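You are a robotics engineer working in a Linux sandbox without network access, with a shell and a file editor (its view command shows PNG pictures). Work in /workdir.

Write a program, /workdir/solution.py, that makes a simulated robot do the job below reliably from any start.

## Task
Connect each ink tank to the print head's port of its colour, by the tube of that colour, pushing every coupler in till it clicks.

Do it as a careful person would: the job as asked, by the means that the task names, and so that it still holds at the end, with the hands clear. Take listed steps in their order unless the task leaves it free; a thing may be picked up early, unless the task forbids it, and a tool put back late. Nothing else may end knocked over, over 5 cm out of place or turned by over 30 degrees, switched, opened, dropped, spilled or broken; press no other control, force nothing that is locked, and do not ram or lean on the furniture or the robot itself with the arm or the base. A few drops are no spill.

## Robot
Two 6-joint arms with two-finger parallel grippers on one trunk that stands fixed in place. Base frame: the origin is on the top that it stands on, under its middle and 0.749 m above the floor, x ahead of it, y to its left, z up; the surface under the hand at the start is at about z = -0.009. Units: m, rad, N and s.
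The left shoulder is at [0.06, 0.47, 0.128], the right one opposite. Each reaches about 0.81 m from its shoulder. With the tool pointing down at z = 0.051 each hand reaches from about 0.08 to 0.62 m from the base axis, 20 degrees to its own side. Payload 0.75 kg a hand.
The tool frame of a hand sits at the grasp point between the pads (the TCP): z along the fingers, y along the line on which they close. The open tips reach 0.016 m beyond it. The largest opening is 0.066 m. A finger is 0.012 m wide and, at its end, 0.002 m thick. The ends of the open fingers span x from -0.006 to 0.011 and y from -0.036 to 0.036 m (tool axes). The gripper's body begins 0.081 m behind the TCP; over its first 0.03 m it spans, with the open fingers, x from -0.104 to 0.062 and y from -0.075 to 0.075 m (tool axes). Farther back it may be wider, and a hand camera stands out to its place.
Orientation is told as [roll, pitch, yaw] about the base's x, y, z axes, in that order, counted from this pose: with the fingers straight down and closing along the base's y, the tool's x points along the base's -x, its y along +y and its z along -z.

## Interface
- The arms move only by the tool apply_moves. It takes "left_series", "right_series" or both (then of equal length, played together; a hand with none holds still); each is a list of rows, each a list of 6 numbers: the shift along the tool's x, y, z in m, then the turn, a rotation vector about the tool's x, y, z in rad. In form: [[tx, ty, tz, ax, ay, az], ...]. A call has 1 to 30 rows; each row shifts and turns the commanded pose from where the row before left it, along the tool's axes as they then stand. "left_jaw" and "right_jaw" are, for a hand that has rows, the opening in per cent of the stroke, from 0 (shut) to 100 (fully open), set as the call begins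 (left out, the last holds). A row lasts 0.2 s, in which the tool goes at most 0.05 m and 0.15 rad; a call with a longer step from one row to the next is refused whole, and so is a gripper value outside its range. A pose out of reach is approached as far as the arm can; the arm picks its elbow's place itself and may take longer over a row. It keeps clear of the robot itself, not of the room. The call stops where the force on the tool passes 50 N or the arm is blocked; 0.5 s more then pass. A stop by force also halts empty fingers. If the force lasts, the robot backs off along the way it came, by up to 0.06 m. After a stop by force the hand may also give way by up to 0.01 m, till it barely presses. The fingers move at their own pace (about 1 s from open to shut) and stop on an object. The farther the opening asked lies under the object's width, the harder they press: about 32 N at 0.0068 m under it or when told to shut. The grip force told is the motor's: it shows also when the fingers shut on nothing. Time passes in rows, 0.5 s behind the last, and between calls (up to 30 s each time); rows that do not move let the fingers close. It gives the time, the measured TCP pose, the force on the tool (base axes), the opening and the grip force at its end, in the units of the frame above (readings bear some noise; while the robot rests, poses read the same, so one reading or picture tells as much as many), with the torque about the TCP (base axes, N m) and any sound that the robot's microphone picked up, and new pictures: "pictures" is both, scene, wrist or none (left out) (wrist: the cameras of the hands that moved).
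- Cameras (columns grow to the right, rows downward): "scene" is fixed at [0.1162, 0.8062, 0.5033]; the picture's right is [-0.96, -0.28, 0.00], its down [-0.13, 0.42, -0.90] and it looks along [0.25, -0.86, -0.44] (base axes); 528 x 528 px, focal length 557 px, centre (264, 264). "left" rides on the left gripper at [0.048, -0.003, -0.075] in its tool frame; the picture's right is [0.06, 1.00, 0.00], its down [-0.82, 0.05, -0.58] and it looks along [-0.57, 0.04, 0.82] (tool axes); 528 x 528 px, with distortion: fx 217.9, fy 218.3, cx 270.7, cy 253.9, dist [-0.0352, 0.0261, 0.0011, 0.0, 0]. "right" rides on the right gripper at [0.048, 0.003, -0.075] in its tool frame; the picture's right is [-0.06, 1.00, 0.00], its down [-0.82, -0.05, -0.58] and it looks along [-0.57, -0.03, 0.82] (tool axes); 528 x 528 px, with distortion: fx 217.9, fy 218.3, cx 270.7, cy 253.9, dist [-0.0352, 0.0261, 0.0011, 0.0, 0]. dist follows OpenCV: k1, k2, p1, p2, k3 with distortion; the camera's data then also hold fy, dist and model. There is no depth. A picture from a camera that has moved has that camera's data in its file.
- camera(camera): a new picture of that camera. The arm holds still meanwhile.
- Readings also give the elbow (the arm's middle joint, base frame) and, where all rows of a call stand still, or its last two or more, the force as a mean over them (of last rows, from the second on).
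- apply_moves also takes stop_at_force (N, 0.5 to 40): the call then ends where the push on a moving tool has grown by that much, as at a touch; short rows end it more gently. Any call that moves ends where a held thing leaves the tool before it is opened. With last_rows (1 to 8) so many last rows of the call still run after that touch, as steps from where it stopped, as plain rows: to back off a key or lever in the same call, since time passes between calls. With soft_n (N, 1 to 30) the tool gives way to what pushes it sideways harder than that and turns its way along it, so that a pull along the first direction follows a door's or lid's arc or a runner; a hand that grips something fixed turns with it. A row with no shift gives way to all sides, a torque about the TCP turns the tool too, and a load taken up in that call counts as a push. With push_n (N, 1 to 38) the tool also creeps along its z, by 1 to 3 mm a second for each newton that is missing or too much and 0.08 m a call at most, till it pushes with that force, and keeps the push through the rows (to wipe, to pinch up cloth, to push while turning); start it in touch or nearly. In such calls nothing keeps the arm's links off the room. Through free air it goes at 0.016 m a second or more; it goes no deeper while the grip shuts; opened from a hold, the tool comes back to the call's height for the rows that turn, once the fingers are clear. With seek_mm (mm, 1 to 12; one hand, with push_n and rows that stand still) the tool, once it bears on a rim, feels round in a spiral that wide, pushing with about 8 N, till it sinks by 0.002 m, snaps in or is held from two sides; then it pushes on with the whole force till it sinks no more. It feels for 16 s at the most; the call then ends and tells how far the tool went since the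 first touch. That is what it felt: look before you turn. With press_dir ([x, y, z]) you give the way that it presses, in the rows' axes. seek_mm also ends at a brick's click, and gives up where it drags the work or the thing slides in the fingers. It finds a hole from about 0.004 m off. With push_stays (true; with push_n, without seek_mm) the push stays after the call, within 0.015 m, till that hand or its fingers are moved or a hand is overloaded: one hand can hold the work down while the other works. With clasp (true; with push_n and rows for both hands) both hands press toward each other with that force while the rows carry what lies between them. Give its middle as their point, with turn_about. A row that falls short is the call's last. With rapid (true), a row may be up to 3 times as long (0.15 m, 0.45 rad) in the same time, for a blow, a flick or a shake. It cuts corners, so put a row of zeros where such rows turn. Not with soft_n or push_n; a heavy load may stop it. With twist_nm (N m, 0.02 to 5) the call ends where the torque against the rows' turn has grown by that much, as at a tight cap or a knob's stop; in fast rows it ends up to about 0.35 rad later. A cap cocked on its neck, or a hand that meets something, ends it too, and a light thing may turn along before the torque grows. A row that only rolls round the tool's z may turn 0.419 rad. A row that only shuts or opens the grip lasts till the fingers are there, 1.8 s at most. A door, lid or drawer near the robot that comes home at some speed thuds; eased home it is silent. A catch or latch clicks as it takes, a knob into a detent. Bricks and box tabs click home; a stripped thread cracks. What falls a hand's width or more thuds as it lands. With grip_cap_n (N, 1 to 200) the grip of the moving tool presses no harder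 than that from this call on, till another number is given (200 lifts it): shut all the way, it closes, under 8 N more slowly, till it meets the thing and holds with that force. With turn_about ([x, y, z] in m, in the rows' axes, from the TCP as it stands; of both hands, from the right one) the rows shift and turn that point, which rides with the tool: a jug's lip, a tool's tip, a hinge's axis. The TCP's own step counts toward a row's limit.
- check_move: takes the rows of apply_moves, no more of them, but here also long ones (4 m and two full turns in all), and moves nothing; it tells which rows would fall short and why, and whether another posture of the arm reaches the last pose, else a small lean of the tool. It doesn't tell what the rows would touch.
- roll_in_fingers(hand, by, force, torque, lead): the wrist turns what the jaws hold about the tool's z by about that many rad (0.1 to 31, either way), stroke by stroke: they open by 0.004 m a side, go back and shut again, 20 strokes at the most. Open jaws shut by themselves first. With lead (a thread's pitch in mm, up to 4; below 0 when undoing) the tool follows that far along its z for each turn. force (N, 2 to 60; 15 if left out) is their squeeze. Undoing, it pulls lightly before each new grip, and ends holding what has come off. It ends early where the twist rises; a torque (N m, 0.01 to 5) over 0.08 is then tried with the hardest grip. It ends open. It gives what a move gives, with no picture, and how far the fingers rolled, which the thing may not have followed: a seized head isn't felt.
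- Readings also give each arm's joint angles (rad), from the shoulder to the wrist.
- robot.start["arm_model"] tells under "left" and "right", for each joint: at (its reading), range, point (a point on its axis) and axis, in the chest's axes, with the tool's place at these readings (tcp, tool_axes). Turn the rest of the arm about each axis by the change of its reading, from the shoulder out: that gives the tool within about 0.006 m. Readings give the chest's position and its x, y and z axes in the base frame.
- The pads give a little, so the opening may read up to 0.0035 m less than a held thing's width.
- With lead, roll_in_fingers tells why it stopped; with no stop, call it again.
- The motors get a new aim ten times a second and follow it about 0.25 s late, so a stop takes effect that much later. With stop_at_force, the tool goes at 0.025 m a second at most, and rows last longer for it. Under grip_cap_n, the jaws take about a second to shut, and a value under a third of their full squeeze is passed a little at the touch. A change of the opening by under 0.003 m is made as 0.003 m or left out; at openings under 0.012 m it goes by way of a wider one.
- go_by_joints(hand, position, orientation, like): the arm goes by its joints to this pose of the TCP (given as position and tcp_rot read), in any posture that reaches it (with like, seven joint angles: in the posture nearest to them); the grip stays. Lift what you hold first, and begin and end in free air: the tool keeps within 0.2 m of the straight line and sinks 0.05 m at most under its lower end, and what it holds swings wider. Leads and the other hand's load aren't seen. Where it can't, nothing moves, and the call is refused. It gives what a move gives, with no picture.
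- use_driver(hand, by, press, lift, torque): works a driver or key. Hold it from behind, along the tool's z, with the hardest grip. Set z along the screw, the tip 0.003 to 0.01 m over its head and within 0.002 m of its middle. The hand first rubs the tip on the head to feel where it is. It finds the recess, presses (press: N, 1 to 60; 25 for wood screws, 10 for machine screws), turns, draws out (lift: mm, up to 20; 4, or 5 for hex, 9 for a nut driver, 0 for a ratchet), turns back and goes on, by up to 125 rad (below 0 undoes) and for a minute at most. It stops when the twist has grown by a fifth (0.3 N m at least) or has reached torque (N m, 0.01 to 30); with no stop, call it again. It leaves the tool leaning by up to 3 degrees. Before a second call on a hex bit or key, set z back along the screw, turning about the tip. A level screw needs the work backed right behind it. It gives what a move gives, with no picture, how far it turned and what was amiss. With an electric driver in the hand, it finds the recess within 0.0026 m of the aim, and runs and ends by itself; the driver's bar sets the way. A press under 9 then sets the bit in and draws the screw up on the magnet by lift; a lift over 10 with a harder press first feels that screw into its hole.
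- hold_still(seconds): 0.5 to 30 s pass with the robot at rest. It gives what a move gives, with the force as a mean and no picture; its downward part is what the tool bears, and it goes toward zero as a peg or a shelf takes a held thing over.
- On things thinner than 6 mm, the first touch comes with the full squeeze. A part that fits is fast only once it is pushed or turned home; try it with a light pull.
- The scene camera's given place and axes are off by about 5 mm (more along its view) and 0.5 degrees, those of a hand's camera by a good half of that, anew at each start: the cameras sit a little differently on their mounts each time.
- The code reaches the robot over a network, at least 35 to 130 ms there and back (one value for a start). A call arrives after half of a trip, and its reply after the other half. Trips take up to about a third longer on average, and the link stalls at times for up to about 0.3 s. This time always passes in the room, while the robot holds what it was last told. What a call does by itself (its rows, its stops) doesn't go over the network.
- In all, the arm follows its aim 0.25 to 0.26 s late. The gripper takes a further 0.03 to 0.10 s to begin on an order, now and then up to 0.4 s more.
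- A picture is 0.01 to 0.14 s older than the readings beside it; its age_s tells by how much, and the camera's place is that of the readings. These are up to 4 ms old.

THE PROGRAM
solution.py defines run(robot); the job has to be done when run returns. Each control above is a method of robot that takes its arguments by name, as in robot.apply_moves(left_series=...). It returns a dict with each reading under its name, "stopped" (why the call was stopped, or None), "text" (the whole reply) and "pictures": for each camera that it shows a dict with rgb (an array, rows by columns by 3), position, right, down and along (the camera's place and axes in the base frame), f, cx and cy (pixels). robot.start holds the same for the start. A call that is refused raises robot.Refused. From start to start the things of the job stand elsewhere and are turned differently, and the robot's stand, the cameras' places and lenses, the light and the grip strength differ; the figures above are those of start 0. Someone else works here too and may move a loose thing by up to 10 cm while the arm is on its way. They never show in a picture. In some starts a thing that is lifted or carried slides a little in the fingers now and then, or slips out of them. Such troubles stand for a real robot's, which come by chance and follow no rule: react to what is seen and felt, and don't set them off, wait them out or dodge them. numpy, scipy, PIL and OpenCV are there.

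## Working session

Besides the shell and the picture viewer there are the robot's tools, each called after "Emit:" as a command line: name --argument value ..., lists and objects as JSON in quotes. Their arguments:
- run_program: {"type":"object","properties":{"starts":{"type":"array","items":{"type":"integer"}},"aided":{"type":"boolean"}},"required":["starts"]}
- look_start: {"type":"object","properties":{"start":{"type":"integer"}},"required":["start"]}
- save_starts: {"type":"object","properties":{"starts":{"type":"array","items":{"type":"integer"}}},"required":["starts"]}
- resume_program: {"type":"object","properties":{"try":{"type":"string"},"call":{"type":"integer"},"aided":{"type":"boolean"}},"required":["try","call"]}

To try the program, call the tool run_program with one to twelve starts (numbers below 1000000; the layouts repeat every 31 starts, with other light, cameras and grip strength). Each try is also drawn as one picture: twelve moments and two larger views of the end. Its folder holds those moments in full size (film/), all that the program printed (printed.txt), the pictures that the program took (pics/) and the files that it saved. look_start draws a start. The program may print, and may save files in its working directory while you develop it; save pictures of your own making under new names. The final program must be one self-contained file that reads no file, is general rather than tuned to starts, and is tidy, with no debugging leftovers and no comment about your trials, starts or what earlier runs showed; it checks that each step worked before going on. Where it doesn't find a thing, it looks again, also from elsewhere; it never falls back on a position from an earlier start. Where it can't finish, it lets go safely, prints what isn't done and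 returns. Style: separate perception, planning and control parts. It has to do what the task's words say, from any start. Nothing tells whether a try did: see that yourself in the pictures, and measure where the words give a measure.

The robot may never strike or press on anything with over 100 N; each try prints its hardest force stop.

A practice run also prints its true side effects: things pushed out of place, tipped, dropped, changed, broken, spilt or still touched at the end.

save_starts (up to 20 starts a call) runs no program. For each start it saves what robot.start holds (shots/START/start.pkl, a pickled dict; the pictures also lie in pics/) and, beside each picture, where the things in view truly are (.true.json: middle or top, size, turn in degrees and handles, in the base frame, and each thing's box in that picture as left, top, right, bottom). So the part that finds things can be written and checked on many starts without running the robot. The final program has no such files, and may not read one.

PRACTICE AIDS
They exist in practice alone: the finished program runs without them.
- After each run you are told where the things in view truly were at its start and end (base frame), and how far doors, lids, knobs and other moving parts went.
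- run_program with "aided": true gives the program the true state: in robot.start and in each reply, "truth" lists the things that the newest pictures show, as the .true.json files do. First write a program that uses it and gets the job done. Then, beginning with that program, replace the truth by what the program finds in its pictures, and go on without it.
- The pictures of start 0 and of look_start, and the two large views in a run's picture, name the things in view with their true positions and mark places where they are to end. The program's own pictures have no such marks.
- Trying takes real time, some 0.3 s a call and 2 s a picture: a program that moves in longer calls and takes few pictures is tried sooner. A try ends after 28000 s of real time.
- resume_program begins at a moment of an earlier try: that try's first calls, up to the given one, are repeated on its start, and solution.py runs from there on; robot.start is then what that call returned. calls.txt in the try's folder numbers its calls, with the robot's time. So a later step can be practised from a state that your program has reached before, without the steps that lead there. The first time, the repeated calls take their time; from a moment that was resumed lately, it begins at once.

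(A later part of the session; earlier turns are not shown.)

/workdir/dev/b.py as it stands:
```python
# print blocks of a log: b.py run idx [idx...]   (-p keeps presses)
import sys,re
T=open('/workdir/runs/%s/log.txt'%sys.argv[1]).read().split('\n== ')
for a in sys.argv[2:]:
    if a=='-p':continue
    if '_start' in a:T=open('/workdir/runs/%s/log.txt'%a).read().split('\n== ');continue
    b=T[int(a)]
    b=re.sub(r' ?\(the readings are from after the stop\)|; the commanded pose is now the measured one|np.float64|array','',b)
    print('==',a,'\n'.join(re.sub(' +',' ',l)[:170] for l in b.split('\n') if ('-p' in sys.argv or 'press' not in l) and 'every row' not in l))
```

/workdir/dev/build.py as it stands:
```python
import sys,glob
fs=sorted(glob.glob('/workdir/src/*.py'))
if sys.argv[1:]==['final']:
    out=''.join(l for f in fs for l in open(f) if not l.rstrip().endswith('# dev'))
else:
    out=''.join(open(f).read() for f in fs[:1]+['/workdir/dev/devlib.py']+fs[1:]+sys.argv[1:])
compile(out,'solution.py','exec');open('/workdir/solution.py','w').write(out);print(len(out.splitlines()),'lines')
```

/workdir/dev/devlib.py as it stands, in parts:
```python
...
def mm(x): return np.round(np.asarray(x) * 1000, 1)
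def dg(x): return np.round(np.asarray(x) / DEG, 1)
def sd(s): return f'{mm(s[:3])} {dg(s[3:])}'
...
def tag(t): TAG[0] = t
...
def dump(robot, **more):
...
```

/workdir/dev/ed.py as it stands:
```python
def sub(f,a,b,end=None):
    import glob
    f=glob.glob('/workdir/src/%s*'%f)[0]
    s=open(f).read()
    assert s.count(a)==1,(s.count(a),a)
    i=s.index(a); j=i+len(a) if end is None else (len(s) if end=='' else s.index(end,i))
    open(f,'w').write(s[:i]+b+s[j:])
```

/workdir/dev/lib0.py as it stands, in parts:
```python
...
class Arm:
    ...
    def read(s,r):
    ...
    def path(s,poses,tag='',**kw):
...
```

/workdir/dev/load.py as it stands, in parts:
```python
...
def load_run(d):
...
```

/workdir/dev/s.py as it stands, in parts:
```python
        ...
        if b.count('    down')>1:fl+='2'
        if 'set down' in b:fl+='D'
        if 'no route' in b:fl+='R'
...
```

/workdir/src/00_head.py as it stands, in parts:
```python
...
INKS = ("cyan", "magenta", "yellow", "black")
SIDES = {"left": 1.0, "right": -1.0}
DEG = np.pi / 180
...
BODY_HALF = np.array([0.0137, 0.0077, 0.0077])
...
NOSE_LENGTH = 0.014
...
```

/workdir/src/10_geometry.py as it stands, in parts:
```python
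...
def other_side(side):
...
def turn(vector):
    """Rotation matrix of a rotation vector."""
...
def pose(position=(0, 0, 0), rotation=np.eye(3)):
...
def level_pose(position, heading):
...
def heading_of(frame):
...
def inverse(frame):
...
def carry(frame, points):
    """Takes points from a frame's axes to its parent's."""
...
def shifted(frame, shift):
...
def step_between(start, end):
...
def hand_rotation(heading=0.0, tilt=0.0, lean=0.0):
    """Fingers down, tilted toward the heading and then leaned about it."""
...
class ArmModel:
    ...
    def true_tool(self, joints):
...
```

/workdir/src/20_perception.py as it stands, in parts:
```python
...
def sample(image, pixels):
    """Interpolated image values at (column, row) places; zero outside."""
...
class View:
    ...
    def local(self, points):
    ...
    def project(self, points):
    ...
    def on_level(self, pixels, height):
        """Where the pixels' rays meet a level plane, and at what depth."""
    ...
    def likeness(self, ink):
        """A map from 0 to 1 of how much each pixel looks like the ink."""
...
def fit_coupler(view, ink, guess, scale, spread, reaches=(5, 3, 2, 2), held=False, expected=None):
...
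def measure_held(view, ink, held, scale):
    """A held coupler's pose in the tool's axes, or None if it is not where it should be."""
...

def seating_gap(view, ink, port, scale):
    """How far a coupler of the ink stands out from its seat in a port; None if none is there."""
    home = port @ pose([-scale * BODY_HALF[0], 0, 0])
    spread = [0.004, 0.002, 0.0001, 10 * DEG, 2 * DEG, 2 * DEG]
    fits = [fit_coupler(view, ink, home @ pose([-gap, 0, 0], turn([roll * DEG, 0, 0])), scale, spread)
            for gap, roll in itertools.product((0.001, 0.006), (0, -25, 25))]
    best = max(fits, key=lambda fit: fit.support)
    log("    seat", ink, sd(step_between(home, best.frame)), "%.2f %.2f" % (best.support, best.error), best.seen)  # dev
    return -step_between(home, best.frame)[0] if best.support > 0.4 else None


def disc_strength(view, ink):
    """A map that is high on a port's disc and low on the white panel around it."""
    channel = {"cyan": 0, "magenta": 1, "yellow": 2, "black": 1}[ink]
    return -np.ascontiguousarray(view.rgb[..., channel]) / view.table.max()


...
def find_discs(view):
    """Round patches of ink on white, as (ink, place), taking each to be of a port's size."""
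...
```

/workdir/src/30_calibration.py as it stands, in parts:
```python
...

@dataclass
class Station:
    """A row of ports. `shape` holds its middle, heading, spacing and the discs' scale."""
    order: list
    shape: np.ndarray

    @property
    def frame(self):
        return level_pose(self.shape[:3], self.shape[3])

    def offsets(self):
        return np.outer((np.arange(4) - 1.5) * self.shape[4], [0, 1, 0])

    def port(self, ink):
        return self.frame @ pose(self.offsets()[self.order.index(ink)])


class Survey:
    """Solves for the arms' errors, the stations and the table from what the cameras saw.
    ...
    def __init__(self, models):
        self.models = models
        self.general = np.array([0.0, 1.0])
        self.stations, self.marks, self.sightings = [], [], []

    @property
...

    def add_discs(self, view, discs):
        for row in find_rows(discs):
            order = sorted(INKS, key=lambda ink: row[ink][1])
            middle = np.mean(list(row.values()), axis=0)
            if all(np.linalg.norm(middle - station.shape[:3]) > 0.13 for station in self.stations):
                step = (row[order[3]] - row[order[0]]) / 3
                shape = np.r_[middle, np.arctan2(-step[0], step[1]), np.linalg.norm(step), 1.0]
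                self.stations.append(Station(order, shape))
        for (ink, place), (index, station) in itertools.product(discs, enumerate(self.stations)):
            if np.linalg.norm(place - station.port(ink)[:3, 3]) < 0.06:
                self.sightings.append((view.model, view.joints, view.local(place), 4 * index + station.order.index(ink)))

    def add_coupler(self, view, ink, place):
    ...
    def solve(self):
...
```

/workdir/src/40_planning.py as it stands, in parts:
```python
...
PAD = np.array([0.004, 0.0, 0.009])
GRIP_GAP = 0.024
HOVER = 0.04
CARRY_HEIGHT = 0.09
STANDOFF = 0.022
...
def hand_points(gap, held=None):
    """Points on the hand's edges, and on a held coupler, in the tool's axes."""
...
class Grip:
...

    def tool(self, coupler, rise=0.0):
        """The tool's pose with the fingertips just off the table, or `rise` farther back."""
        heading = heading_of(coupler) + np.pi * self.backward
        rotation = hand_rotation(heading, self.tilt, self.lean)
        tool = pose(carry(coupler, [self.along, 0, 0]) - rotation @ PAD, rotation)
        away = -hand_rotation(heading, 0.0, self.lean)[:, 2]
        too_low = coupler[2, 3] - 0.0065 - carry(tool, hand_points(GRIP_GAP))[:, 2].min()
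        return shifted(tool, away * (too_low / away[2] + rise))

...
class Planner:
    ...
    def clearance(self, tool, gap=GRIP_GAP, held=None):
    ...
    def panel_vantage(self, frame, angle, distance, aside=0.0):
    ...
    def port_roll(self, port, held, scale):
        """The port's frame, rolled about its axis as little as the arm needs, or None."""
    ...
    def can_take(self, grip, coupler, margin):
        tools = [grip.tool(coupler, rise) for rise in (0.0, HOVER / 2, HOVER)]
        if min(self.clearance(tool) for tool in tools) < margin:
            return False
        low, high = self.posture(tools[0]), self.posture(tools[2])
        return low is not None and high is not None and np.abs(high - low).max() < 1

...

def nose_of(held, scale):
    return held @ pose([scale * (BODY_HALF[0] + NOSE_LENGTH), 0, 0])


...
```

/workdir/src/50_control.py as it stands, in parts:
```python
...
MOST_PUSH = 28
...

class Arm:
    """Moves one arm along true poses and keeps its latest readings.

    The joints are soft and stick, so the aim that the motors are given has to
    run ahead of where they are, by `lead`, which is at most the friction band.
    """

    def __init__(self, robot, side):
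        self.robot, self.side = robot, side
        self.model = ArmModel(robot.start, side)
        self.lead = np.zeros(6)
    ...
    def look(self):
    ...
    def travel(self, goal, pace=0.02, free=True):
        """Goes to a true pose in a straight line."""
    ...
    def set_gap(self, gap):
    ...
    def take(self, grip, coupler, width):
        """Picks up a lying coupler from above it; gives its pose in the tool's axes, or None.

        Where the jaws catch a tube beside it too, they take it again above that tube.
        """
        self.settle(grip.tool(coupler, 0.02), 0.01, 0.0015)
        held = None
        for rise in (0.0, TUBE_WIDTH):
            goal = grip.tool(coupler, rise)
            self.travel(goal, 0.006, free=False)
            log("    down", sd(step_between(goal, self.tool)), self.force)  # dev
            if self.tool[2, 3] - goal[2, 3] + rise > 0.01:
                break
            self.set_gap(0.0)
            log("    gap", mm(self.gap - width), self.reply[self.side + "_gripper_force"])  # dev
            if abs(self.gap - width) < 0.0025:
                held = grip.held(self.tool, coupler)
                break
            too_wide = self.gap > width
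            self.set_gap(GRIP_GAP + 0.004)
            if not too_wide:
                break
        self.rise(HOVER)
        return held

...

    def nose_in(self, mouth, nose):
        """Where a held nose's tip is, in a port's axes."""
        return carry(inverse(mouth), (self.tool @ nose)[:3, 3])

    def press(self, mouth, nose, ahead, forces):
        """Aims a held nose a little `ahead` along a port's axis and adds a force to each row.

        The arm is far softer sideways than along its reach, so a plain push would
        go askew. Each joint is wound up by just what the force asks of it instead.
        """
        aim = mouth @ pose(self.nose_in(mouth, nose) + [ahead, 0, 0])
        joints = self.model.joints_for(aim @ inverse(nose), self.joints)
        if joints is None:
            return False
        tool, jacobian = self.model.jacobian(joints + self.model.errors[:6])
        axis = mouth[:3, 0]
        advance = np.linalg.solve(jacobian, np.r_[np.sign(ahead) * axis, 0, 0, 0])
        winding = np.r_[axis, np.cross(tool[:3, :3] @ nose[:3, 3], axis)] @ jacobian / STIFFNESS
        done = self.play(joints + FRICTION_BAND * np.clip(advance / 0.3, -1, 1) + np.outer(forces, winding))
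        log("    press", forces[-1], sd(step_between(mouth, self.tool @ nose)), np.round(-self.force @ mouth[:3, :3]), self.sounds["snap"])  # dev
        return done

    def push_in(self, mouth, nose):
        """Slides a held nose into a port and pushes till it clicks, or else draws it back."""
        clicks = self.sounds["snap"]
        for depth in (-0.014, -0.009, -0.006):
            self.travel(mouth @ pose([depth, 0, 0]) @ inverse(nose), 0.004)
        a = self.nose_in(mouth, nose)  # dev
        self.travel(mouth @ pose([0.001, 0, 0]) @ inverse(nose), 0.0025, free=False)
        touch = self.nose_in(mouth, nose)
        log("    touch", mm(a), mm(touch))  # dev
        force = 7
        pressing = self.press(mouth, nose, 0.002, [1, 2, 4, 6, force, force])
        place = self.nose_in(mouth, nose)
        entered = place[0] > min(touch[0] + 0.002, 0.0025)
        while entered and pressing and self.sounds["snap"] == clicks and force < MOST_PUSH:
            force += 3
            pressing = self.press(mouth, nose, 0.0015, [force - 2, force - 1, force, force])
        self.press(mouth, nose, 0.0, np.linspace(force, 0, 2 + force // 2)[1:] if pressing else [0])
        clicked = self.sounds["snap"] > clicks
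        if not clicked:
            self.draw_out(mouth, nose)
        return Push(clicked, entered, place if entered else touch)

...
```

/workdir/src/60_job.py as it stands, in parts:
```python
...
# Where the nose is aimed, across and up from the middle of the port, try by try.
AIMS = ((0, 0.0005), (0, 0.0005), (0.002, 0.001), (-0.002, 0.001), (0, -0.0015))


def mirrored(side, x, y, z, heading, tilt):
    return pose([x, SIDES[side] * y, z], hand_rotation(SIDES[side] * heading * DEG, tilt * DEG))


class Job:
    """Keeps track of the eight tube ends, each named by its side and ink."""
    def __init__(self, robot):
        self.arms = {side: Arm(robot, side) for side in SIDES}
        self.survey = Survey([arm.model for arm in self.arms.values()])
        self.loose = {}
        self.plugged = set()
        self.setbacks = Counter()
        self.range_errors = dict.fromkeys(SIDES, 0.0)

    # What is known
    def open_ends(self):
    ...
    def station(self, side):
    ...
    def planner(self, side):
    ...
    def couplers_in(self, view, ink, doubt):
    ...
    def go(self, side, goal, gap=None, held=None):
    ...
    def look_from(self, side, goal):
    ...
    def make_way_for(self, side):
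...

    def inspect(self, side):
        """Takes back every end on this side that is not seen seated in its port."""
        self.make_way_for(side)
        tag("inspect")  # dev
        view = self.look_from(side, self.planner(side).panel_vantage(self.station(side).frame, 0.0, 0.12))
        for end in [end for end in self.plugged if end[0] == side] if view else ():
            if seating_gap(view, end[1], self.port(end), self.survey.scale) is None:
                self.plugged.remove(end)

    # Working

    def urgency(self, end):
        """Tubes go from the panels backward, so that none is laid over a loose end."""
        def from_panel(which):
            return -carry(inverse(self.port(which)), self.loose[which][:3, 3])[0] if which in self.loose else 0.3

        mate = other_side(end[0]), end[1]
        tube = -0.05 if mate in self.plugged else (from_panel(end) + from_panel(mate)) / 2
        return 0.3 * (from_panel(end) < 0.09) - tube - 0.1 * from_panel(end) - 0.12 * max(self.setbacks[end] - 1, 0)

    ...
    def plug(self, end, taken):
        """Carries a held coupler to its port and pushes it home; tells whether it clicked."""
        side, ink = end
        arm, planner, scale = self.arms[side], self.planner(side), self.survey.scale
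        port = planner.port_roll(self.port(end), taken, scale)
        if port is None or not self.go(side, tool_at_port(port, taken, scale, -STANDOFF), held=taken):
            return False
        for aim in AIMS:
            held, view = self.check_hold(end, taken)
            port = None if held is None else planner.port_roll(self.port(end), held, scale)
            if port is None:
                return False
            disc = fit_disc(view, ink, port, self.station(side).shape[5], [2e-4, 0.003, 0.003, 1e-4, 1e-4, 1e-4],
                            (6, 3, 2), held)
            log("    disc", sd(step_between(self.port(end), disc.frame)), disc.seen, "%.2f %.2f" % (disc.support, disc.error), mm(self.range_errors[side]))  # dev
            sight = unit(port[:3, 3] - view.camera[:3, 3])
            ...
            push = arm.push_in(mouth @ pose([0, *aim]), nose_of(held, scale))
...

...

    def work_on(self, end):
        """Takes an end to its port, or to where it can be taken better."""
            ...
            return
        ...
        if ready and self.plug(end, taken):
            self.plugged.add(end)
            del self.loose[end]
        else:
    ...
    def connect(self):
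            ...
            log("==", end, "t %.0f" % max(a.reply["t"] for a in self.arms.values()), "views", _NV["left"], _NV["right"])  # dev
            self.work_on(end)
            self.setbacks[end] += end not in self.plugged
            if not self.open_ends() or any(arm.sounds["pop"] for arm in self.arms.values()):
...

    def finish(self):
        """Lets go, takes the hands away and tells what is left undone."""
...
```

```bash
cd /workdir && cat > dev/t9.py <<'E'
# offline BA variants; metric: held residual of first look after each take
exec(open('dev/load.py').read())
import re,os,copy
log=lambda *a:None
def prep(d):
    f=d+'/ba.pkl'
    L,M,view=load_run(d);rec=L['rec']
    J=Job.__new__(Job);J.survey=S=Survey(list(M.values()));J.plugged=set();J.loose={}
    J.arms={s:type('A',(),dict(model=M[s])) for s in M}
    for s in M:M[s].errors[:]=[r for r in rec if r['kind']=='view' and r['side']==s][-1]['errors']
    S.stations=[Station(o,sh.copy()) for o,sh in L['stations'] if sh[2]<.1];S.general[:]=L['general']
    if os.path.exists(f):
        S.marks,si=pickle.load(open(f,'rb'));S.sightings=[(M[a],)+tuple(b) for a,*b in si]
    else:
        for r in rec:
            if r['kind']=='view' and r['tag'] in('panel','table'):
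                v=view(r,False);S.add_discs(v,[x for x in find_discs(v) if x[1][2]<.08])
                for ink in INKS:
                    for fit in J.couplers_in(v,ink,.003):
                        if fit.support>.85 and fit.merit>.85:S.add_coupler(v,ink,fit.frame[:3,3])
        pickle.dump((S.marks,[(a.side,*b) for a,*b in S.sightings]),open(f,'wb'))
    return L,M,view,J,S
def metric(L,M,view,J,S):
    rec=L['rec'];out={s:[] for s in M};B=open(d+'/log.txt').read().split('\n== ')[1:]
    ts=[float(re.search(r' t (\d+)',b)[1]) for b in B]+[1e9]
    for b,t0,t1 in zip(B,ts,ts[1:]):
        side,ink=re.match(r"\('(\w+)', '(\w+)",b).groups()
        if '    held' not in b or ink not in('yellow','black') or len(out[side])>1 or b.count('    down')>1:continue
        R=[r for r in rec if t0<r['t']<=t1 and r['side']==side]
        v=view([r for r in R if r['tag']=='hover' and r['kind']=='view'][-1],False)
        f=min(J.couplers_in(v,ink,.002),key=lambda f:np.linalg.norm(v.local(f.frame[:3,3])))
        c=level_pose(v.on_level(v.project(f.frame[:3,3]),S.rest_height)[0],heading_of(f.frame))
        T=M[side].true_tool([r for r in R if r['tag']=='take' and r['gap']<.018][0]['joints']);taken=inverse(T)@c;taken[1,3]=0
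        h=measure_held(view([r for r in R if r['tag']=='take' and r['kind']=='view'][0],False),ink,taken,S.scale)
        if h is not None:out[side].append(1000*step_between(taken,h)[2])
    return out
m0=Survey._misses
if __name__=='__main__':
  for d in sorted(glob.glob('runs/014_*')):
    P=prep(d);S=P[-1];M=P[1]
    print(d,[(sum(1 for s in S.sightings if s[0] is m and s[3]>=0),sum(1 for s in S.sightings if s[0] is m and s[3]<0)) for m in S.models])
    for w in (1,.2):
        Survey._misses=lambda s:m0(s)*[1,1,1,w]
        S.solve();o=metric(*P);st=sorted(S.stations,key=lambda s:-s.shape[1])
        print('  ',w,'sc %.3f'%S.scale,'pitch %.3f %.3f'%(st[0].shape[4]/.055,st[1].shape[4]/.045),'h %.3f %.3f'%tuple((s.shape[2]-S.table)/.05 for s in st),[np.array(o[s]) for s in o],[mm(m.errors[9:12]) for m in S.models])
E
python dev/t9.py | sed 's/array//g'
```

```text
runs/014_start0 [(39, 22), (24, 17)]
   1 sc 0.974 pitch 0.984 0.984 h 0.978 0.979 [([0.5, 0.5]), ([ 0.6, -0.1])] [([-1.9,  2.2, -1.6]), ([0.4, 2.5, 1.8])]
   0.2 sc 0.987 pitch 0.984 0.984 h 0.980 0.981 [([-0.3, -0.3]), ([-0.2, -0.9])] [([-1.9,  2.2, -1.6]), ([0.4, 2.5, 1.7])]
runs/014_start2 [(39, 20), (28, 25)]
   1 sc 0.970 pitch 0.982 0.980 h 0.975 0.966 [([-0.3,  0.2]), ([-0.8,  1. ])] [([ 0.3, -1.1, -0.9]), ([ 0.1, -2.5, -0.6])]
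   0.2 sc 0.984 pitch 0.982 0.980 h 0.977 0.968 [([-1.2, -0.5]), ([-1.4,  0.2])] [([ 0.3, -1.1, -0.9]), ([ 0.1, -2.5, -0.6])]
runs/014_start20 [(40, 26), (31, 17)]
   1 sc 0.968 pitch 0.983 0.986 h 0.971 0.967 [([0.1, 0.2]), ([1.5, 2.2])] [([1.9, 0.3, 6.5]), ([-2.7,  2. , -2.4])]
   0.2 sc 0.982 pitch 0.984 0.986 h 0.973 0.969 [([-0.9, -0.6]), ([0.6, 1.4])] [([1.9, 0.4, 6.4]), ([-2.6,  2. , -2.5])]
runs/014_start3 [(44, 20), (22, 13)]
   1 sc 0.971 pitch 0.985 0.981 h 0.975 0.982 [([0.1, 0.3]), ([-0.1,  1.2])] [([-3.8, -0.2,  2.2]), ([-2.9,  0.2, -4. ])]
   0.2 sc 0.987 pitch 0.985 0.982 h 0.977 0.984 [([-0.6, -0.6]), ([-1.1,  0.3])] [([-3.8, -0.2,  2.2]), ([-3. ,  0.1, -4.2])]
runs/014_start4 [(34, 31), (21, 21)]
   1 sc 0.944 pitch 0.958 0.961 h 0.961 0.957 [([-0.1,  0.2]), ([0.1, 1.1])] [([-0. , -0.4, -4.4]), ([ 1.7, -1.2, -2.3])]
   0.2 sc 0.970 pitch 0.958 0.961 h 0.965 0.961 [([-1.7, -1.3]), ([-1.1,  0.1])] [([-0.1, -0.5, -4.3]), ([ 1.6, -1.3, -2.4])]
runs/014_start5 [(29, 17), (24, 12)]
   1 sc 0.920 pitch 0.926 0.925 h 0.895 0.902 [([ 1.2, -0. ]), ([-2.2, -2.4])] [([-1.6, -1.2,  2.9]), ([-2. , -2.3,  2.1])]
   0.2 sc 0.970 pitch 0.926 0.925 h 0.903 0.909 [([-2.7, -4.5]), ([-5.3, -5.7])] [([-1.6, -1.1,  2.9]), ([-2. , -2.4,  2. ])]
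```

```bash
cd /workdir && python - <<'E'
exec(open('dev/ed.py').read())
sub('50','''

@dataclass
class Push:''','','\n\nclass Arm:')
sub('50','    def nose_in(self','''    def nose_in(self, mouth, nose):
        """Where a held nose's tip is, in a port's axes."""
        return carry(inverse(mouth), (self.tool @ nose)[:3, 3])

    def move_nose(self, mouth, nose, depth, free=True):
        return self.travel(mouth @ pose([depth, 0, 0]) @ inverse(nose), 0.004 if free else 0.0025, free)

''','    def press(')
sub('50','    def push_in(self','''    def approach(self, mouth, nose):
        """Brings a held nose up to a port in stages, each of which corrects the last."""
        for depth in (-0.014, -0.009, -0.006, 0.001):
            self.move_nose(mouth, nose, depth, free=depth < 0)
        log("    touch", mm(self.nose_in(mouth, nose)))  # dev

    def push(self, mouth, nose):
        """Pushes harder step by step and then eases off; tells whether it clicked.

        It gives up where the nose stands on the panel or the fingers slide.
        """
        clicks = self.sounds["snap"]
        entered = min(self.nose_in(mouth, nose)[0] + 0.002, 0.0025)
        force = 7
        pressing = self.press(mouth, nose, 0.002, [1, 2, 4, 6, force, force])
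        while pressing and self.sounds["snap"] == clicks and force < MOST_PUSH:
            depth, *aside = self.nose_in(mouth, nose)
            if not entered < depth < NOSE_LENGTH + 0.003 or np.linalg.norm(aside) > 0.005:
                break
            force += 2
            pressing = self.press(mouth, nose, 0.0015, [force - 1, force, force])
        self.press(mouth, nose, 0.0, np.linspace(force, 0, 2 + force // 2)[1:] if pressing else [0])
        return self.sounds["snap"] > clicks

    def draw_out(self, mouth, nose):
        for force in range(1, 12):
            if self.nose_in(mouth, nose)[0] < 0.003:
                break
            self.press(mouth, nose, -0.002, [-force, -force])
        self.move_nose(mouth, nose, -STANDOFF)

    def leave_port(self, mouth):
        self.set_gap(GRIP_GAP + 0.002)
        self.travel(shifted(self.tool, mouth[:3, :3] @ [-0.006, 0, 0.03]), 0.006)
''','')
sub('50','if abs(self.gap - width) < 0.0025:','if abs(self.gap - width) < 0.0015:')
sub('50','''            too_wide = self.gap > width
            self.set_gap(GRIP_GAP + 0.004)''','''            too_wide = self.gap > width
            self.set_gap(grip.gap + 0.004)''')

sub('20','def seating_gap','''def seating_gap(view, ink, port, scale, held=False):
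    """How far a coupler of the ink stands out from its seat in a port; infinite if none is there."""
    home = port @ pose([-scale * BODY_HALF[0] - 0.0015, 0, 0])
    spread = [0.004, 0.002, 0.0001, 10 * DEG, 2 * DEG, 2 * DEG]
    fits = [fit_coupler(view, ink, home @ pose([-gap, 0, 0], turn([roll * DEG, 0, 0])), scale, spread, held=held)
            for gap, roll in itertools.product((0.0, 0.005, 0.01), (0,) if held else (0, -25, 25))]
    best = max(fits, key=lambda fit: fit.support)
    log("    seat", ink, sd(step_between(home, best.frame)), "%.2f %.2f" % (best.support, best.error), best.seen)  # dev
    back = carry(best.frame, scale * BODY_HALF * [[-0.8, -0.6, 1], [-0.8, 0.6, 1], [-1, -0.8, 0], [-1, 0.8, 0]])
    inked = sample(view.likeness(ink), view.project(back)).mean() > 0.4
    return -step_between(home, best.frame)[0] if inked and best.support > 0.4 else np.inf


''','def disc_strength')

sub('30','''        self.stations, self.marks, self.sightings = [], [], []
''','''        self.rows, self.marks, self.sightings = [], [], []

    @property
    def stations(self):
        """The two rows of discs that were seen most often, side by side and at a port's height."""
        counts = Counter(sighting[3] // 4 for sighting in self.sightings)
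        stations = []
        for index in sorted(range(len(self.rows)), key=lambda index: -counts[index]):
            row = self.rows[index]
            if row.shape[2] < 0.11 and all(abs(row.shape[1] - other.shape[1]) > 0.15 for other in stations):
                stations.append(row)
        return stations[:2]
''')
s=open('src/30_calibration.py').read()
i=s.index('    def add_discs');s=s[:i]+s[i:].replace('self.stations','self.rows')
open('src/30_calibration.py','w').write(s)

sub('40','''    def tool(self, coupler, rise=0.0):''','''    @property
    def gap(self):
        return GRIP_GAP + 0.008 * abs(np.sin(self.lean))

    def tool(self, coupler, rise=0.0):''')
sub('40','coupler[2, 3] - 0.0065 - carry(tool, hand_points(GRIP_GAP))','coupler[2, 3] - 0.007 - carry(tool, hand_points(self.gap))')
sub('40','if min(self.clearance(tool) for tool in tools) < margin:','if min(self.clearance(tool, grip.gap) for tool in tools) < margin:')
sub('40','''def nose_of(held''','''def held_by_collar(tilt, scale):
    """A coupler in the tool's axes when the fingers' front edges bear on the back of its body."""
    return pose(FINGER_EDGE, hand_rotation(0.0, tilt).T) @ pose([scale * BODY_HALF[0], 0, 0])


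def nose_of(held''')
sub('40','GRIP_GAP = 0.024\n','FINGER_EDGE = np.array([-0.001, 0.0, 0.013])\nGRIP_GAP = 0.024\nCOLLAR_GAP = 0.007\n')

sub('60','AIMS = (','AIMS = ((0, 0.001), (0, 0.0015), (0, -0.0015), (0.002, 0.001), (-0.002, 0.001))','\n')
sub('60','        self.range_errors = dict.fromkeys(SIDES, 0.0)\n','')
sub('60','        self.plugged = set()\n','        self.unlatched = set()\n        self.plugged = set()\n')
sub('60','''        for aim in AIMS:
''','''        correction = np.zeros(3)
        for aim in AIMS:
''')
sub('60','            log("    disc"','''            log("    disc", sd(step_between(self.port(end), disc.frame)), disc.seen, "%.2f %.2f" % (disc.support, disc.error), mm(correction))  # dev
            mouth = (disc.frame if disc.support > 0.7 and disc.seen >= 10 else port) @ pose(correction + [0, *aim])
            nose = nose_of(held, scale)
            arm.approach(mouth, nose)
            if arm.push(mouth, nose):
                self.plugged.add(end)
                arm.leave_port(mouth)
                return True
            depth = arm.nose_in(mouth, nose)[0]
            if depth > 0.006 and seating_gap(arm.look(), ink, port, scale, held=True) < 0.008:
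                arm.set_gap(arm.gap + 0.006)
                self.push_from_behind(end)
                return True
            if depth < 0.002:
                # A nose that meets the panel early is farther from the camera than it seemed, so lower too.
                correction += np.clip(depth, -0.003, 0.002) * np.array([1, 0, -0.7])
            arm.draw_out(mouth, nose)
        return False

    def pusher(self, end):
        """The port's frame and the nose in the tool's axes, for a push on the back of a coupler."""
        for tilt in (12, 20, 28):
            held = held_by_collar(tilt * DEG, self.survey.scale)
            port = self.planner(end[0]).port_roll(self.port(end), held, self.survey.scale)
            if port is not None and port[2, 2] > np.cos(tilt * DEG):
                break
        return self.port(end) if port is None else port, nose_of(held, self.survey.scale)

    def push_from_behind(self, end):
        """Pushes home a coupler that sits in its port, with the fingers round its collar, where they cannot slide."""
        arm = self.arms[end[0]]
        mouth, nose = self.pusher(end)
        log("    behind", dg(step_between(self.port(end), mouth)[3]))  # dev
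        for depth in (0.001, 0.0):
            arm.move_nose(mouth, nose, depth)
        arm.set_gap(COLLAR_GAP)
        arm.look()  # dev
        arm.move_nose(mouth, nose, 0.006, free=False)
        (self.plugged if arm.push(mouth, nose) else self.unlatched).add(end)
        arm.look()  # dev
        arm.leave_port(mouth)

    def latch(self, end):
        """Goes back to a coupler that was left in its port without a click."""
        side, ink = end
        self.make_way_for(side)
        self.unlatched.remove(end)
        mouth, nose = self.pusher(end)
        tag("latch")  # dev
        if self.go(side, mouth @ pose([0, 0, 0.03]) @ inverse(nose), GRIP_GAP + 0.006):
            if seating_gap(self.arms[side].look(), ink, self.port(end), self.survey.scale) < NOSE_LENGTH:
                self.push_from_behind(end)

''','    def work_on')
sub('60','"""Carries a held coupler to its port and pushes it home; tells whether it clicked."""','"""Carries a held coupler to its port and pushes it in; tells whether it was left there."""')
sub('60','''            self.plugged.add(end)
            del self.loose[end]''','''            del self.loose[end]''')
sub('60','    def inspect(self','''    def inspect(self, first_side):
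        """Looks at both panels and takes back every end that is not seated in its port."""
        gaps = {}
        tag("inspect")  # dev
        for side in (first_side, other_side(first_side)):
            self.make_way_for(side)
            for angle in (0, -20, 20):
                ends = [end for end in self.plugged if end[0] == side and gaps.get(end, np.inf) > SEATED]
                goal = self.planner(side).panel_vantage(self.station(side).frame, angle * DEG, 0.1)
                view = self.look_from(side, goal) if ends else None
                for end in ends if view else ():
                    gap = seating_gap(view, end[1], self.port(end), self.survey.scale)
                    gaps[end] = min(gap, gaps.get(end, np.inf))
        popped = sum(arm.sounds.pop("pop", 0) for arm in self.arms.values())
        for rank, end in enumerate(sorted(gaps, key=gaps.get, reverse=True)):
            if gaps[end] > SEATED or rank < popped:
                self.plugged.remove(end)
                self.unlatched.add(end)

''','    # Working')
sub('60','AIMS = (','''AIMS = (''')
sub('60','''

def mirrored''','''SEATED = 0.004


def mirrored''')
sub('60','            self.work_on(end)\n','''            if end in self.unlatched:
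                self.latch(end)
            else:
                self.work_on(end)
            self.setbacks[end] += end not in self.plugged
            if not self.open_ends() or any(arm.sounds["pop"] for arm in self.arms.values()):
                self.inspect(end[0])

''','    def finish')
sub('60','''        mate = other_side(end[0]), end[1]
        tube = -0.05''','''        if end in self.unlatched:
            return 1.0
        mate = other_side(end[0]), end[1]
        tube = -0.05''')
E
sed -i "s/        if 'set down' in b:fl+='D'/        if 'behind' in b:fl+='B'\n        if 'set down' in b:fl+='D'/" dev/s.py
python dev/build.py
```

```text
1589 lines
```

Emit:
run_program --starts '[5,1,6,7,8,9,10,11]' --aided true

```text
start 5: the program ran to its end; ended at 132 s after 66 calls; force stops 0; side effects: none; picture: runs/015_start5/film.png
truly, at the start (base frame, m): magenta ink tube middle [0.07, -0.02, -0.004]; magenta coupler middle [0.088, 0.24, 0.0], turned 76.0 degrees; magenta coupler middle [0.111, -0.267, 0.0], turned -127.0 degrees; black ink tube middle [0.167, 0.091, -0.004]; black coupler middle [0.238, 0.339, 0.0], turned 127.0 degrees; black coupler middle [0.162, -0.154, 0.0], turned -120.0 degrees; cyan ink tube middle [0.277, 0.193, -0.003]; cyan coupler middle [0.321, 0.439, 0.0], turned -133.0 degrees; cyan coupler middle [0.187, -0.051, 0.0], turned -13.0 degrees; yellow ink tube middle [0.252, 0.021, -0.003]; yellow coupler middle [0.271, 0.277, 0.0], turned -83.0 degrees; yellow coupler middle [0.204, -0.234, 0.0], turned -90.0 degrees; leaf print fabric bolt middle [0.599, -0.41, 0.017], turned -1.0 degrees
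truly, at the end (base frame, m): magenta ink tube middle [0.07, -0.02, -0.004]; magenta coupler middle [0.088, 0.24, 0.0], turned 76.0 degrees; magenta coupler middle [0.111, -0.267, 0.0], turned -127.0 degrees; black ink tube middle [0.167, 0.091, -0.004]; black coupler middle [0.238, 0.339, 0.0], turned 127.0 degrees; black coupler middle [0.162, -0.154, 0.0], turned -120.0 degrees; cyan ink tube middle [0.277, 0.193, -0.003]; cyan coupler middle [0.321, 0.439, 0.0], turned -133.0 degrees; cyan coupler middle [0.187, -0.051, 0.0], turned -13.0 degrees; yellow ink tube middle [0.252, 0.021, -0.003]; yellow coupler middle [0.271, 0.277, 0.0], turned -83.0 degrees; yellow coupler middle [0.204, -0.234, 0.0], turned -90.0 degrees; leaf print fabric bolt middle [0.599, -0.41, 0.017], turned -1.0 degrees; table sign middle [0.581, 0.63, 0.041], turned -74.0 degrees
Not done: the cyan tube is not connected to the tank.
Not done: the magenta tube is not connected to the tank.
Not done: the yellow tube is not connected to the tank.
Not done: the black tube is not connected to the tank.
Not done: the cyan tube is not connected to the print head.
Not done: the magenta tube is not connected to the print head.
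Not done: the yellow tube is not connected to the print head.
Not done: the black tube is not connected to the print head.

start 1: the program ran to its end; ended at 571 s after 306 calls; force stops 1, the hardest at 50 N; side effects: none; picture: runs/015_start1/film.png
truly, at the start (base frame, m): magenta ink tube middle [0.132, 0.095, 0.002]; magenta coupler middle [0.161, 0.355, 0.007], turned 85.0 degrees; magenta coupler middle [0.091, -0.166, 0.007], turned 92.0 degrees; black ink tube middle [0.23, 0.142, 0.002]; black coupler middle [0.231, 0.401, 0.007], turned 107.0 degrees; black coupler middle [0.196, -0.117, 0.007], turned -147.0 degrees; cyan ink tube middle [0.299, 0.081, 0.002]; cyan coupler middle [0.345, 0.328, 0.007], turned 82.0 degrees; cyan coupler middle [0.373, -0.155, 0.007], turned -55.0 degrees; yellow ink tube middle [0.412, -0.029, 0.002]; yellow coupler middle [0.361, 0.228, 0.007], turned -140.0 degrees; yellow coupler middle [0.425, -0.29, 0.007], turned 79.0 degrees
truly, at the end (base frame, m): magenta ink tube middle [0.331, 0.075, 0.034]; magenta coupler middle [0.428, 0.27, 0.047], turned 35.0 degrees; magenta coupler middle [0.416, -0.121, 0.047], turned -89.0 degrees; black ink tube middle [0.295, 0.048, 0.021]; black coupler middle [0.426, 0.164, 0.047], turned -1.0 degrees; black coupler middle [0.417, -0.078, 0.047], turned 104.0 degrees; cyan ink tube middle [0.326, 0.154, 0.02]; cyan coupler middle [0.43, 0.323, 0.047], turned 17.0 degrees; cyan coupler middle [0.419, -0.035, 0.047], turned 72.0 degrees; yellow ink tube middle [0.297, 0.099, 0.02]; yellow coupler middle [0.426, 0.217, 0.047], turned 7.0 degrees; yellow coupler middle [0.42, 0.008, 0.047], turned -95.0 degrees; leaf print fabric bolt middle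 [0.655, -0.432, 0.023], turned -5.0 degrees

start 6: the program ran to its end; ended at 642 s after 337 calls; force stops 1, the hardest at 50 N; side effects: none; picture: runs/015_start6/film.png
truly, at the start (base frame, m): magenta ink tube middle [0.121, 0.011, 0.0]; magenta coupler middle [0.203, 0.236, 0.005], turned 147.0 degrees; magenta coupler middle [0.092, -0.211, 0.005], turned 174.0 degrees; black ink tube middle [0.304, 0.187, 0.0]; black coupler middle [0.315, 0.448, 0.005], turned 81.0 degrees; black coupler middle [0.22, -0.057, 0.005], turned 55.0 degrees; cyan ink tube middle [0.334, -0.005, 0.002]; cyan coupler middle [0.255, 0.242, 0.005], turned -101.0 degrees; cyan coupler middle [0.398, -0.256, 0.005], turned 129.0 degrees; yellow ink tube middle [0.347, 0.057, 0.003]; yellow coupler middle [0.386, 0.312, 0.005], turned 81.0 degrees; yellow coupler middle [0.326, -0.192, 0.005], turned -71.0 degrees
truly, at the end (base frame, m): magenta ink tube middle [0.251, 0.125, 0.01]; magenta coupler middle [0.443, 0.275, 0.046], turned 70.0 degrees; black ink tube middle [0.322, 0.039, 0.022]; black coupler middle [0.446, 0.168, 0.046], turned 159.0 degrees; black coupler middle [0.452, -0.074, 0.046], turned -20.0 degrees; cyan ink tube middle [0.348, 0.141, 0.021]; cyan coupler middle [0.442, 0.329, 0.046], turned 134.0 degrees; cyan coupler middle [0.45, -0.03, 0.046], turned 157.0 degrees; yellow ink tube middle [0.321, 0.102, 0.018]; yellow coupler middle [0.445, 0.222, 0.046], turned 58.0 degrees; yellow coupler middle [0.45, 0.014, 0.046], turned -92.0 degrees
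Not done: the magenta tube is not connected to the print head.

start 7: the program ran to its end; ended at 754 s after 441 calls; force stops 16, the hardest at 66 N; side effects: none; picture: runs/015_start7/film.png
truly, at the start (base frame, m): magenta ink tube middle [0.215, 0.202, -0.004]; magenta coupler middle [0.302, 0.451, 0.001], turned -150.0 degrees; magenta coupler middle [0.137, -0.051, 0.001], turned 32.0 degrees; black ink tube middle [0.216, 0.082, -0.003]; black coupler middle [0.222, 0.346, 0.001], turned -86.0 degrees; black coupler middle [0.205, -0.182, 0.001], turned 89.0 degrees; cyan ink tube middle [0.261, 0.011, -0.004]; cyan coupler middle [0.404, 0.22, 0.001], turned -145.0 degrees; cyan coupler middle [0.215, -0.242, 0.001], turned 83.0 degrees; yellow ink tube middle [0.349, 0.016, -0.004]; yellow coupler middle [0.388, 0.277, 0.001], turned 83.0 degrees; yellow coupler middle [0.33, -0.246, 0.001], turned 95.0 degrees
truly, at the end (base frame, m): magenta ink tube middle [0.309, 0.104, 0.028]; magenta coupler middle [0.419, 0.289, 0.042], turned -146.0 degrees; magenta coupler middle [0.38, -0.101, 0.042], turned -9.0 degrees; black ink tube middle [0.269, 0.068, 0.015]; black coupler middle [0.406, 0.183, 0.042], turned -127.0 degrees; black coupler middle [0.384, -0.058, 0.041], turned 123.0 degrees; cyan ink tube middle [0.307, 0.172, 0.015]; cyan coupler middle [0.425, 0.343, 0.041], turned 58.0 degrees; cyan coupler middle [0.388, -0.014, 0.041], turned 116.0 degrees; yellow ink tube middle [0.339, 0.135, 0.027]; yellow coupler middle [0.412, 0.236, 0.041], turned 81.0 degrees; yellow coupler middle [0.393, 0.03, 0.041], turned -101.0 degrees; leaf print fabric bolt middle [0.598, -0.426, 0.018], turned -9.0 degrees
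Not done: the black tube is not connected to the tank.

start 8: the program ran to its end; ended at 730 s after 397 calls; force stops 7, the hardest at 58 N; side effects: none; picture: runs/015_start8/film.png
truly, at the start (base frame, m): magenta ink tube middle [0.076, -0.035, 0.0]; magenta coupler middle [0.085, 0.228, 0.005], turned 69.0 degrees; magenta coupler middle [0.067, -0.299, 0.005], turned 92.0 degrees; black ink tube middle [0.193, 0.122, 0.002]; black coupler middle [0.195, 0.384, 0.005], turned 5.0 degrees; black coupler middle [0.228, -0.135, 0.005], turned -71.0 degrees; cyan ink tube middle [0.197, -0.117, 0.0]; cyan coupler middle [0.119, 0.127, 0.005], turned 117.0 degrees; cyan coupler middle [0.177, -0.372, 0.005], turned 30.0 degrees; yellow ink tube middle [0.312, -0.102, 0.0]; yellow coupler middle [0.31, 0.153, 0.005], turned 61.0 degrees; yellow coupler middle [0.382, -0.346, 0.005], turned 41.0 degrees
truly, at the end (base frame, m): magenta ink tube middle [0.266, -0.01, 0.032]; magenta coupler middle [0.353, 0.19, 0.045], turned 88.0 degrees; magenta coupler middle [0.363, -0.2, 0.045], turned -7.0 degrees; black ink tube middle [0.234, -0.05, 0.018]; black coupler middle [0.355, 0.086, 0.045], turned 146.0 degrees; black coupler middle [0.361, -0.157, 0.044], turned -157.0 degrees; cyan ink tube middle [0.255, 0.055, 0.026]; cyan coupler middle [0.351, 0.242, 0.044], turned 9.0 degrees; cyan coupler middle [0.361, -0.115, 0.045], turned 20.0 degrees; yellow ink tube middle [0.291, -0.049, 0.028]; yellow coupler middle [0.354, 0.138, 0.044], turned -87.0 degrees; yellow coupler middle [0.359, -0.072, 0.044], turned 132.0 degrees; table sign middle [0.601, 0.543, 0.046], turned -74.0 degrees; leaf print fabric bolt middle [0.619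, -0.497, 0.023], turned -1.0 degrees

start 9: the program ran to its end; ended at 503 s after 259 calls; force stops 0; side effects: none; picture: runs/015_start9/film.png
truly, at the start (base frame, m): magenta ink tube middle [0.357, 0.058, 0.002]; magenta coupler middle [0.295, 0.314, 0.006], turned 75.0 degrees; magenta coupler middle [0.436, -0.19, 0.006], turned -86.0 degrees; black ink tube middle [0.391, -0.144, 0.001]; black coupler middle [0.435, 0.098, 0.006], turned -32.0 degrees; black coupler middle [0.401, -0.391, 0.006], turned -149.0 degrees; cyan ink tube middle [0.306, -0.093, 0.001]; cyan coupler middle [0.314, 0.165, 0.006], turned -65.0 degrees; cyan coupler middle [0.274, -0.355, 0.006], turned 27.0 degrees; yellow ink tube middle [0.366, -0.01, 0.002]; yellow coupler middle [0.432, 0.244, 0.006], turned 40.0 degrees; yellow coupler middle [0.325, -0.271, 0.006], turned 92.0 degrees
truly, at the end (base frame, m): magenta ink tube middle [0.348, 0.012, 0.012]; magenta coupler middle [0.452, 0.174, 0.046], turned 92.0 degrees; magenta coupler middle [0.435, -0.203, 0.006], turned -157.0 degrees; black ink tube middle [0.322, -0.062, 0.019]; black coupler middle [0.449, 0.068, 0.046], turned 52.0 degrees; black coupler middle [0.442, -0.174, 0.046], turned 123.0 degrees; cyan ink tube middle [0.346, 0.056, 0.028]; cyan coupler middle [0.453, 0.228, 0.046], turned 35.0 degrees; cyan coupler middle [0.444, -0.13, 0.046], turned 153.0 degrees; yellow ink tube middle [0.319, 0.01, 0.019]; yellow coupler middle [0.451, 0.121, 0.046], turned 56.0 degrees; yellow coupler middle [0.445, -0.087, 0.046], turned 135.0 degrees; leaf print fabric bolt middle [0.682, -0.527, 0.022], turned -5.0 degrees
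Not done: the magenta tube is not connected to the print head.

start 10: the program ran to its end; ended at 548 s after 283 calls; force stops 0; side effects: none; picture: runs/015_start10/film.png
truly, at the start (base frame, m): magenta ink tube middle [0.181, 0.101, -0.007]; magenta coupler middle [0.119, -0.145, -0.002], turned 50.0 degrees; black ink tube middle [0.374, 0.168, -0.007]; black coupler middle [0.307, 0.424, -0.002], turned 97.0 degrees; black coupler middle [0.442, -0.087, -0.002], turned 117.0 degrees; cyan ink tube middle [0.258, -0.027, -0.007]; cyan coupler middle [0.295, 0.216, -0.002], turned -74.0 degrees; cyan coupler middle [0.314, -0.279, -0.002], turned -7.0 degrees; yellow ink tube middle [0.391, 0.1, -0.006]; yellow coupler middle [0.364, 0.36, -0.002], turned 128.0 degrees; yellow coupler middle [0.363, -0.16, -0.002], turned 39.0 degrees
truly, at the end (base frame, m): magenta ink tube middle [0.344, 0.07, 0.025]; magenta coupler middle [0.416, 0.276, 0.038], turned 78.0 degrees; magenta coupler middle [0.454, -0.113, 0.038], turned -84.0 degrees; black ink tube middle [0.312, 0.04, 0.011]; black coupler middle [0.425, 0.172, 0.038], turned 66.0 degrees; black coupler middle [0.45, -0.07, 0.038], turned 124.0 degrees; cyan ink tube middle [0.326, 0.133, 0.02]; cyan coupler middle [0.41, 0.329, 0.038], turned 62.0 degrees; cyan coupler middle [0.446, -0.027, 0.038], turned 47.0 degrees; yellow ink tube middle [0.309, 0.089, 0.011]; yellow coupler middle [0.421, 0.224, 0.038], turned 30.0 degrees; yellow coupler middle [0.442, 0.016, 0.038], turned -87.0 degrees; table sign middle [0.639, 0.647, 0.036], turned -70.0 degrees

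start 11: the program ran to its end; ended at 555 s after 307 calls; force stops 2, the hardest at 50 N; side effects: none; picture: runs/015_start11/film.png
truly, at the start (base frame, m): magenta ink tube middle [0.16, 0.05, -0.002]; magenta coupler middle [0.117, 0.305, 0.003], turned 90.0 degrees; magenta coupler middle [0.114, -0.202, 0.003], turned 54.0 degrees; black ink tube middle [0.208, 0.16, -0.002]; black coupler middle [0.209, 0.422, 0.003], turned 80.0 degrees; black coupler middle [0.274, -0.085, 0.003], turned 157.0 degrees; cyan ink tube middle [0.306, 0.025, -0.002]; cyan coupler middle [0.274, 0.287, 0.003], turned 84.0 degrees; cyan coupler middle [0.339, -0.237, 0.003], turned 90.0 degrees; yellow ink tube middle [0.351, 0.128, -0.001]; yellow coupler middle [0.386, 0.381, 0.003], turned 136.0 degrees; yellow coupler middle [0.4, -0.109, 0.003], turned 52.0 degrees
truly, at the end (base frame, m): magenta ink tube middle [0.328, 0.087, 0.03]; magenta coupler middle [0.404, 0.291, 0.042], turned -14.0 degrees; magenta coupler middle [0.437, -0.097, 0.042], turned 87.0 degrees; black ink tube middle [0.298, 0.052, 0.018]; black coupler middle [0.413, 0.188, 0.043], turned 154.0 degrees; black coupler middle [0.433, -0.055, 0.042], turned 152.0 degrees; cyan ink tube middle [0.314, 0.155, 0.016]; cyan coupler middle [0.4, 0.343, 0.043], turned -179.0 degrees; cyan coupler middle [0.429, -0.013, 0.042], turned 135.0 degrees; yellow ink tube middle [0.292, 0.11, 0.016]; yellow coupler middle [0.409, 0.239, 0.042], turned 90.0 degrees; yellow coupler middle [0.426, 0.03, 0.042], turned 134.0 degrees; table sign middle [0.632, 0.658, 0.044], turned -71.0 degrees
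```

```bash
cd /workdir; python dev/s.py 015; cat runs/015_start5/log.txt | cut -c1-200 | head -5; grep -h "seat " runs/015_start{1,10,11}/log.txt | sed 's/  */ /g' | cut -c1-70 | paste - - ; python dev/b.py 015_start6 -6 -1 015_start9 -6
```

```text
1 ry ly rc:B! lc lb:H lb rb lm rm:D rm
 seat cyan [-1.8 0.3 -0.1] [-0.1 -2.3 -0.3] 1.00 0.34 58	 seat yellow [-0.1 0.8 0.4] [12.2 -1. 4.5] 0.73 0.46 43
 seat black [-0.1 -1.4 -0. ] [ 2.4 -1.1 -3.9] 0.59 0.26 35	 seat cyan [ 1. 0.6 -0.3] [3.3 0.7 1.4] 1.00 0.46 60
 seat magenta [ 1.3 -0.7 -0.3] [ 8.5 -0.9 1.8] 1.00 0.37 59	 seat yellow [-1. -0. -0.] [-1.9 1. -2. ] 0.78 0.46 46
 seat cyan [ 0.5 0.4 -0.2] [-5.6 0.6 0.4] 1.00 0.42 59	 seat black [0.1 0.6 0. ] [-8.9 2.1 -0.4] 0.52 0.29 30
 seat magenta [-0.1 0.3 0. ] [ 1.4 -0.3 2.1] 0.93 0.48 55	 seat cyan [ 0.6 0.1 -0. ] [-3.6 -0.8 -1.2] 0.98 0.41 57
 seat yellow [-0. 0.7 0.3] [15. -0.6 4.3] 0.71 0.44 42	 seat black [-0.6 -0.8 0.4] [-3.8 -1.5 -3.8] 0.68 0.18 40
 seat magenta [-0.4 -1. -0.4] [12.4 -1.8 1.6] 0.75 0.44 44	 seat yellow [-0.8 -0.3 -0. ] [-4.9 -0.2 -2. ] 0.85 0.48 51
 seat black [-2.3 0.4 -0. ] [-5.7 0.7 0.1] 0.51 0.31 30	 seat magenta [-0.9 -0.1 0.1] [-3. -1.3 0.3] 0.75 0.47 46
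 seat cyan [-1.6 -0.3 0. ] [-4. -1. -0.5] 0.76 0.32 45	 seat magenta [-3.5 -1.1 0.1] [-1.1 3.2 1. ] 0.85 0.54 51
 seat magenta [-3. 0.3 0.1] [8.7 0.3 1.6] 0.81 0.44 48	 seat magenta [ 0.9 -0.4 0.2] [-2.6 0. 0.5] 0.85 0.44 50
 seat yellow [0.2 1.6 0. ] [-1. -0.9 5.8] 0.68 0.47 40	 seat cyan [0.3 0.1 0. ] [-2.9 -1.2 -0.6] 0.91 0.40 53
 seat black [ 0.6 -1.1 -0.5] [ 3.1 1.4 -3.2] 0.56 0.36 33	 seat black [ 1.7 -0.4 -0.2] [ 6.2 -1.2 0.4] 0.52 0.36 30
 seat magenta [-0.5 -0.3 -0.1] [ 0.3 -1.5 0.9] 0.90 0.51 52	 seat yellow [-0.5 -1. 0. ] [ 7. -1.6 -3.3] 0.68 0.39 40
 seat cyan [ 1.1 0.3 -0.1] [-5.4 -0.2 -1.5] 0.71 0.32 42	
== -6 ('right', 'magenta') t 441 views 30 25
 saw rm(135,-105,0,-114|1.09)
 grip 20.0 -26.0 False clear 91.1
 saw rm(137,-104,0,-115|1.09)
 down [0.2 0.2 1.8] [-0.1 0.1 0. ] [1.9 1.8 2.1]
 gap 3.4 22.7
 down [1.8 0.7 0.5] [-0.3 0.1 -0.1] [-0.1 0.9 -3.4]
 gap -14.7 17.1
== -1 ('right', 'magenta') t 589 views 30 35
 saw rm(122,-95,0,-119|1.11)
 grip 20.0 -26.0 False clear 75.2
 saw rm(123,-94,0,-120|1.08)
 down [-2.1 -0.1 0.3] [-0.1 -0. 0.3] [0.8 1. 3.1]
 gap 2.1 21.9
 down [-0. 1.5 3.1] [ 0. -0.4 0.1] [-0.8 0. -4.6]
 ! 631.2 right take ['stopped in row 1 (right hand): the force on the tool passed its limit at 50 N']
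 gap -12.6 0.0

== -6 ('right', 'magenta') t 311 views 21 24
 saw rc(274,-329,0,-74|1.06) rm(419,-181,0,-79|1.07)
 no gripTraceback (most recent call last):
  File "/workdir/dev/s.py", line 4, in <module>
    T=open(d+'/log.txt').read().split('\n== ');out=[]
      ~~~~^^^^^^^^^^^^^^
FileNotFoundError: [Errno 2] No such file or directory: '/workdir/runs/015_start5/log.txt'
cat: runs/015_start5/log.txt: No such file or directory
```

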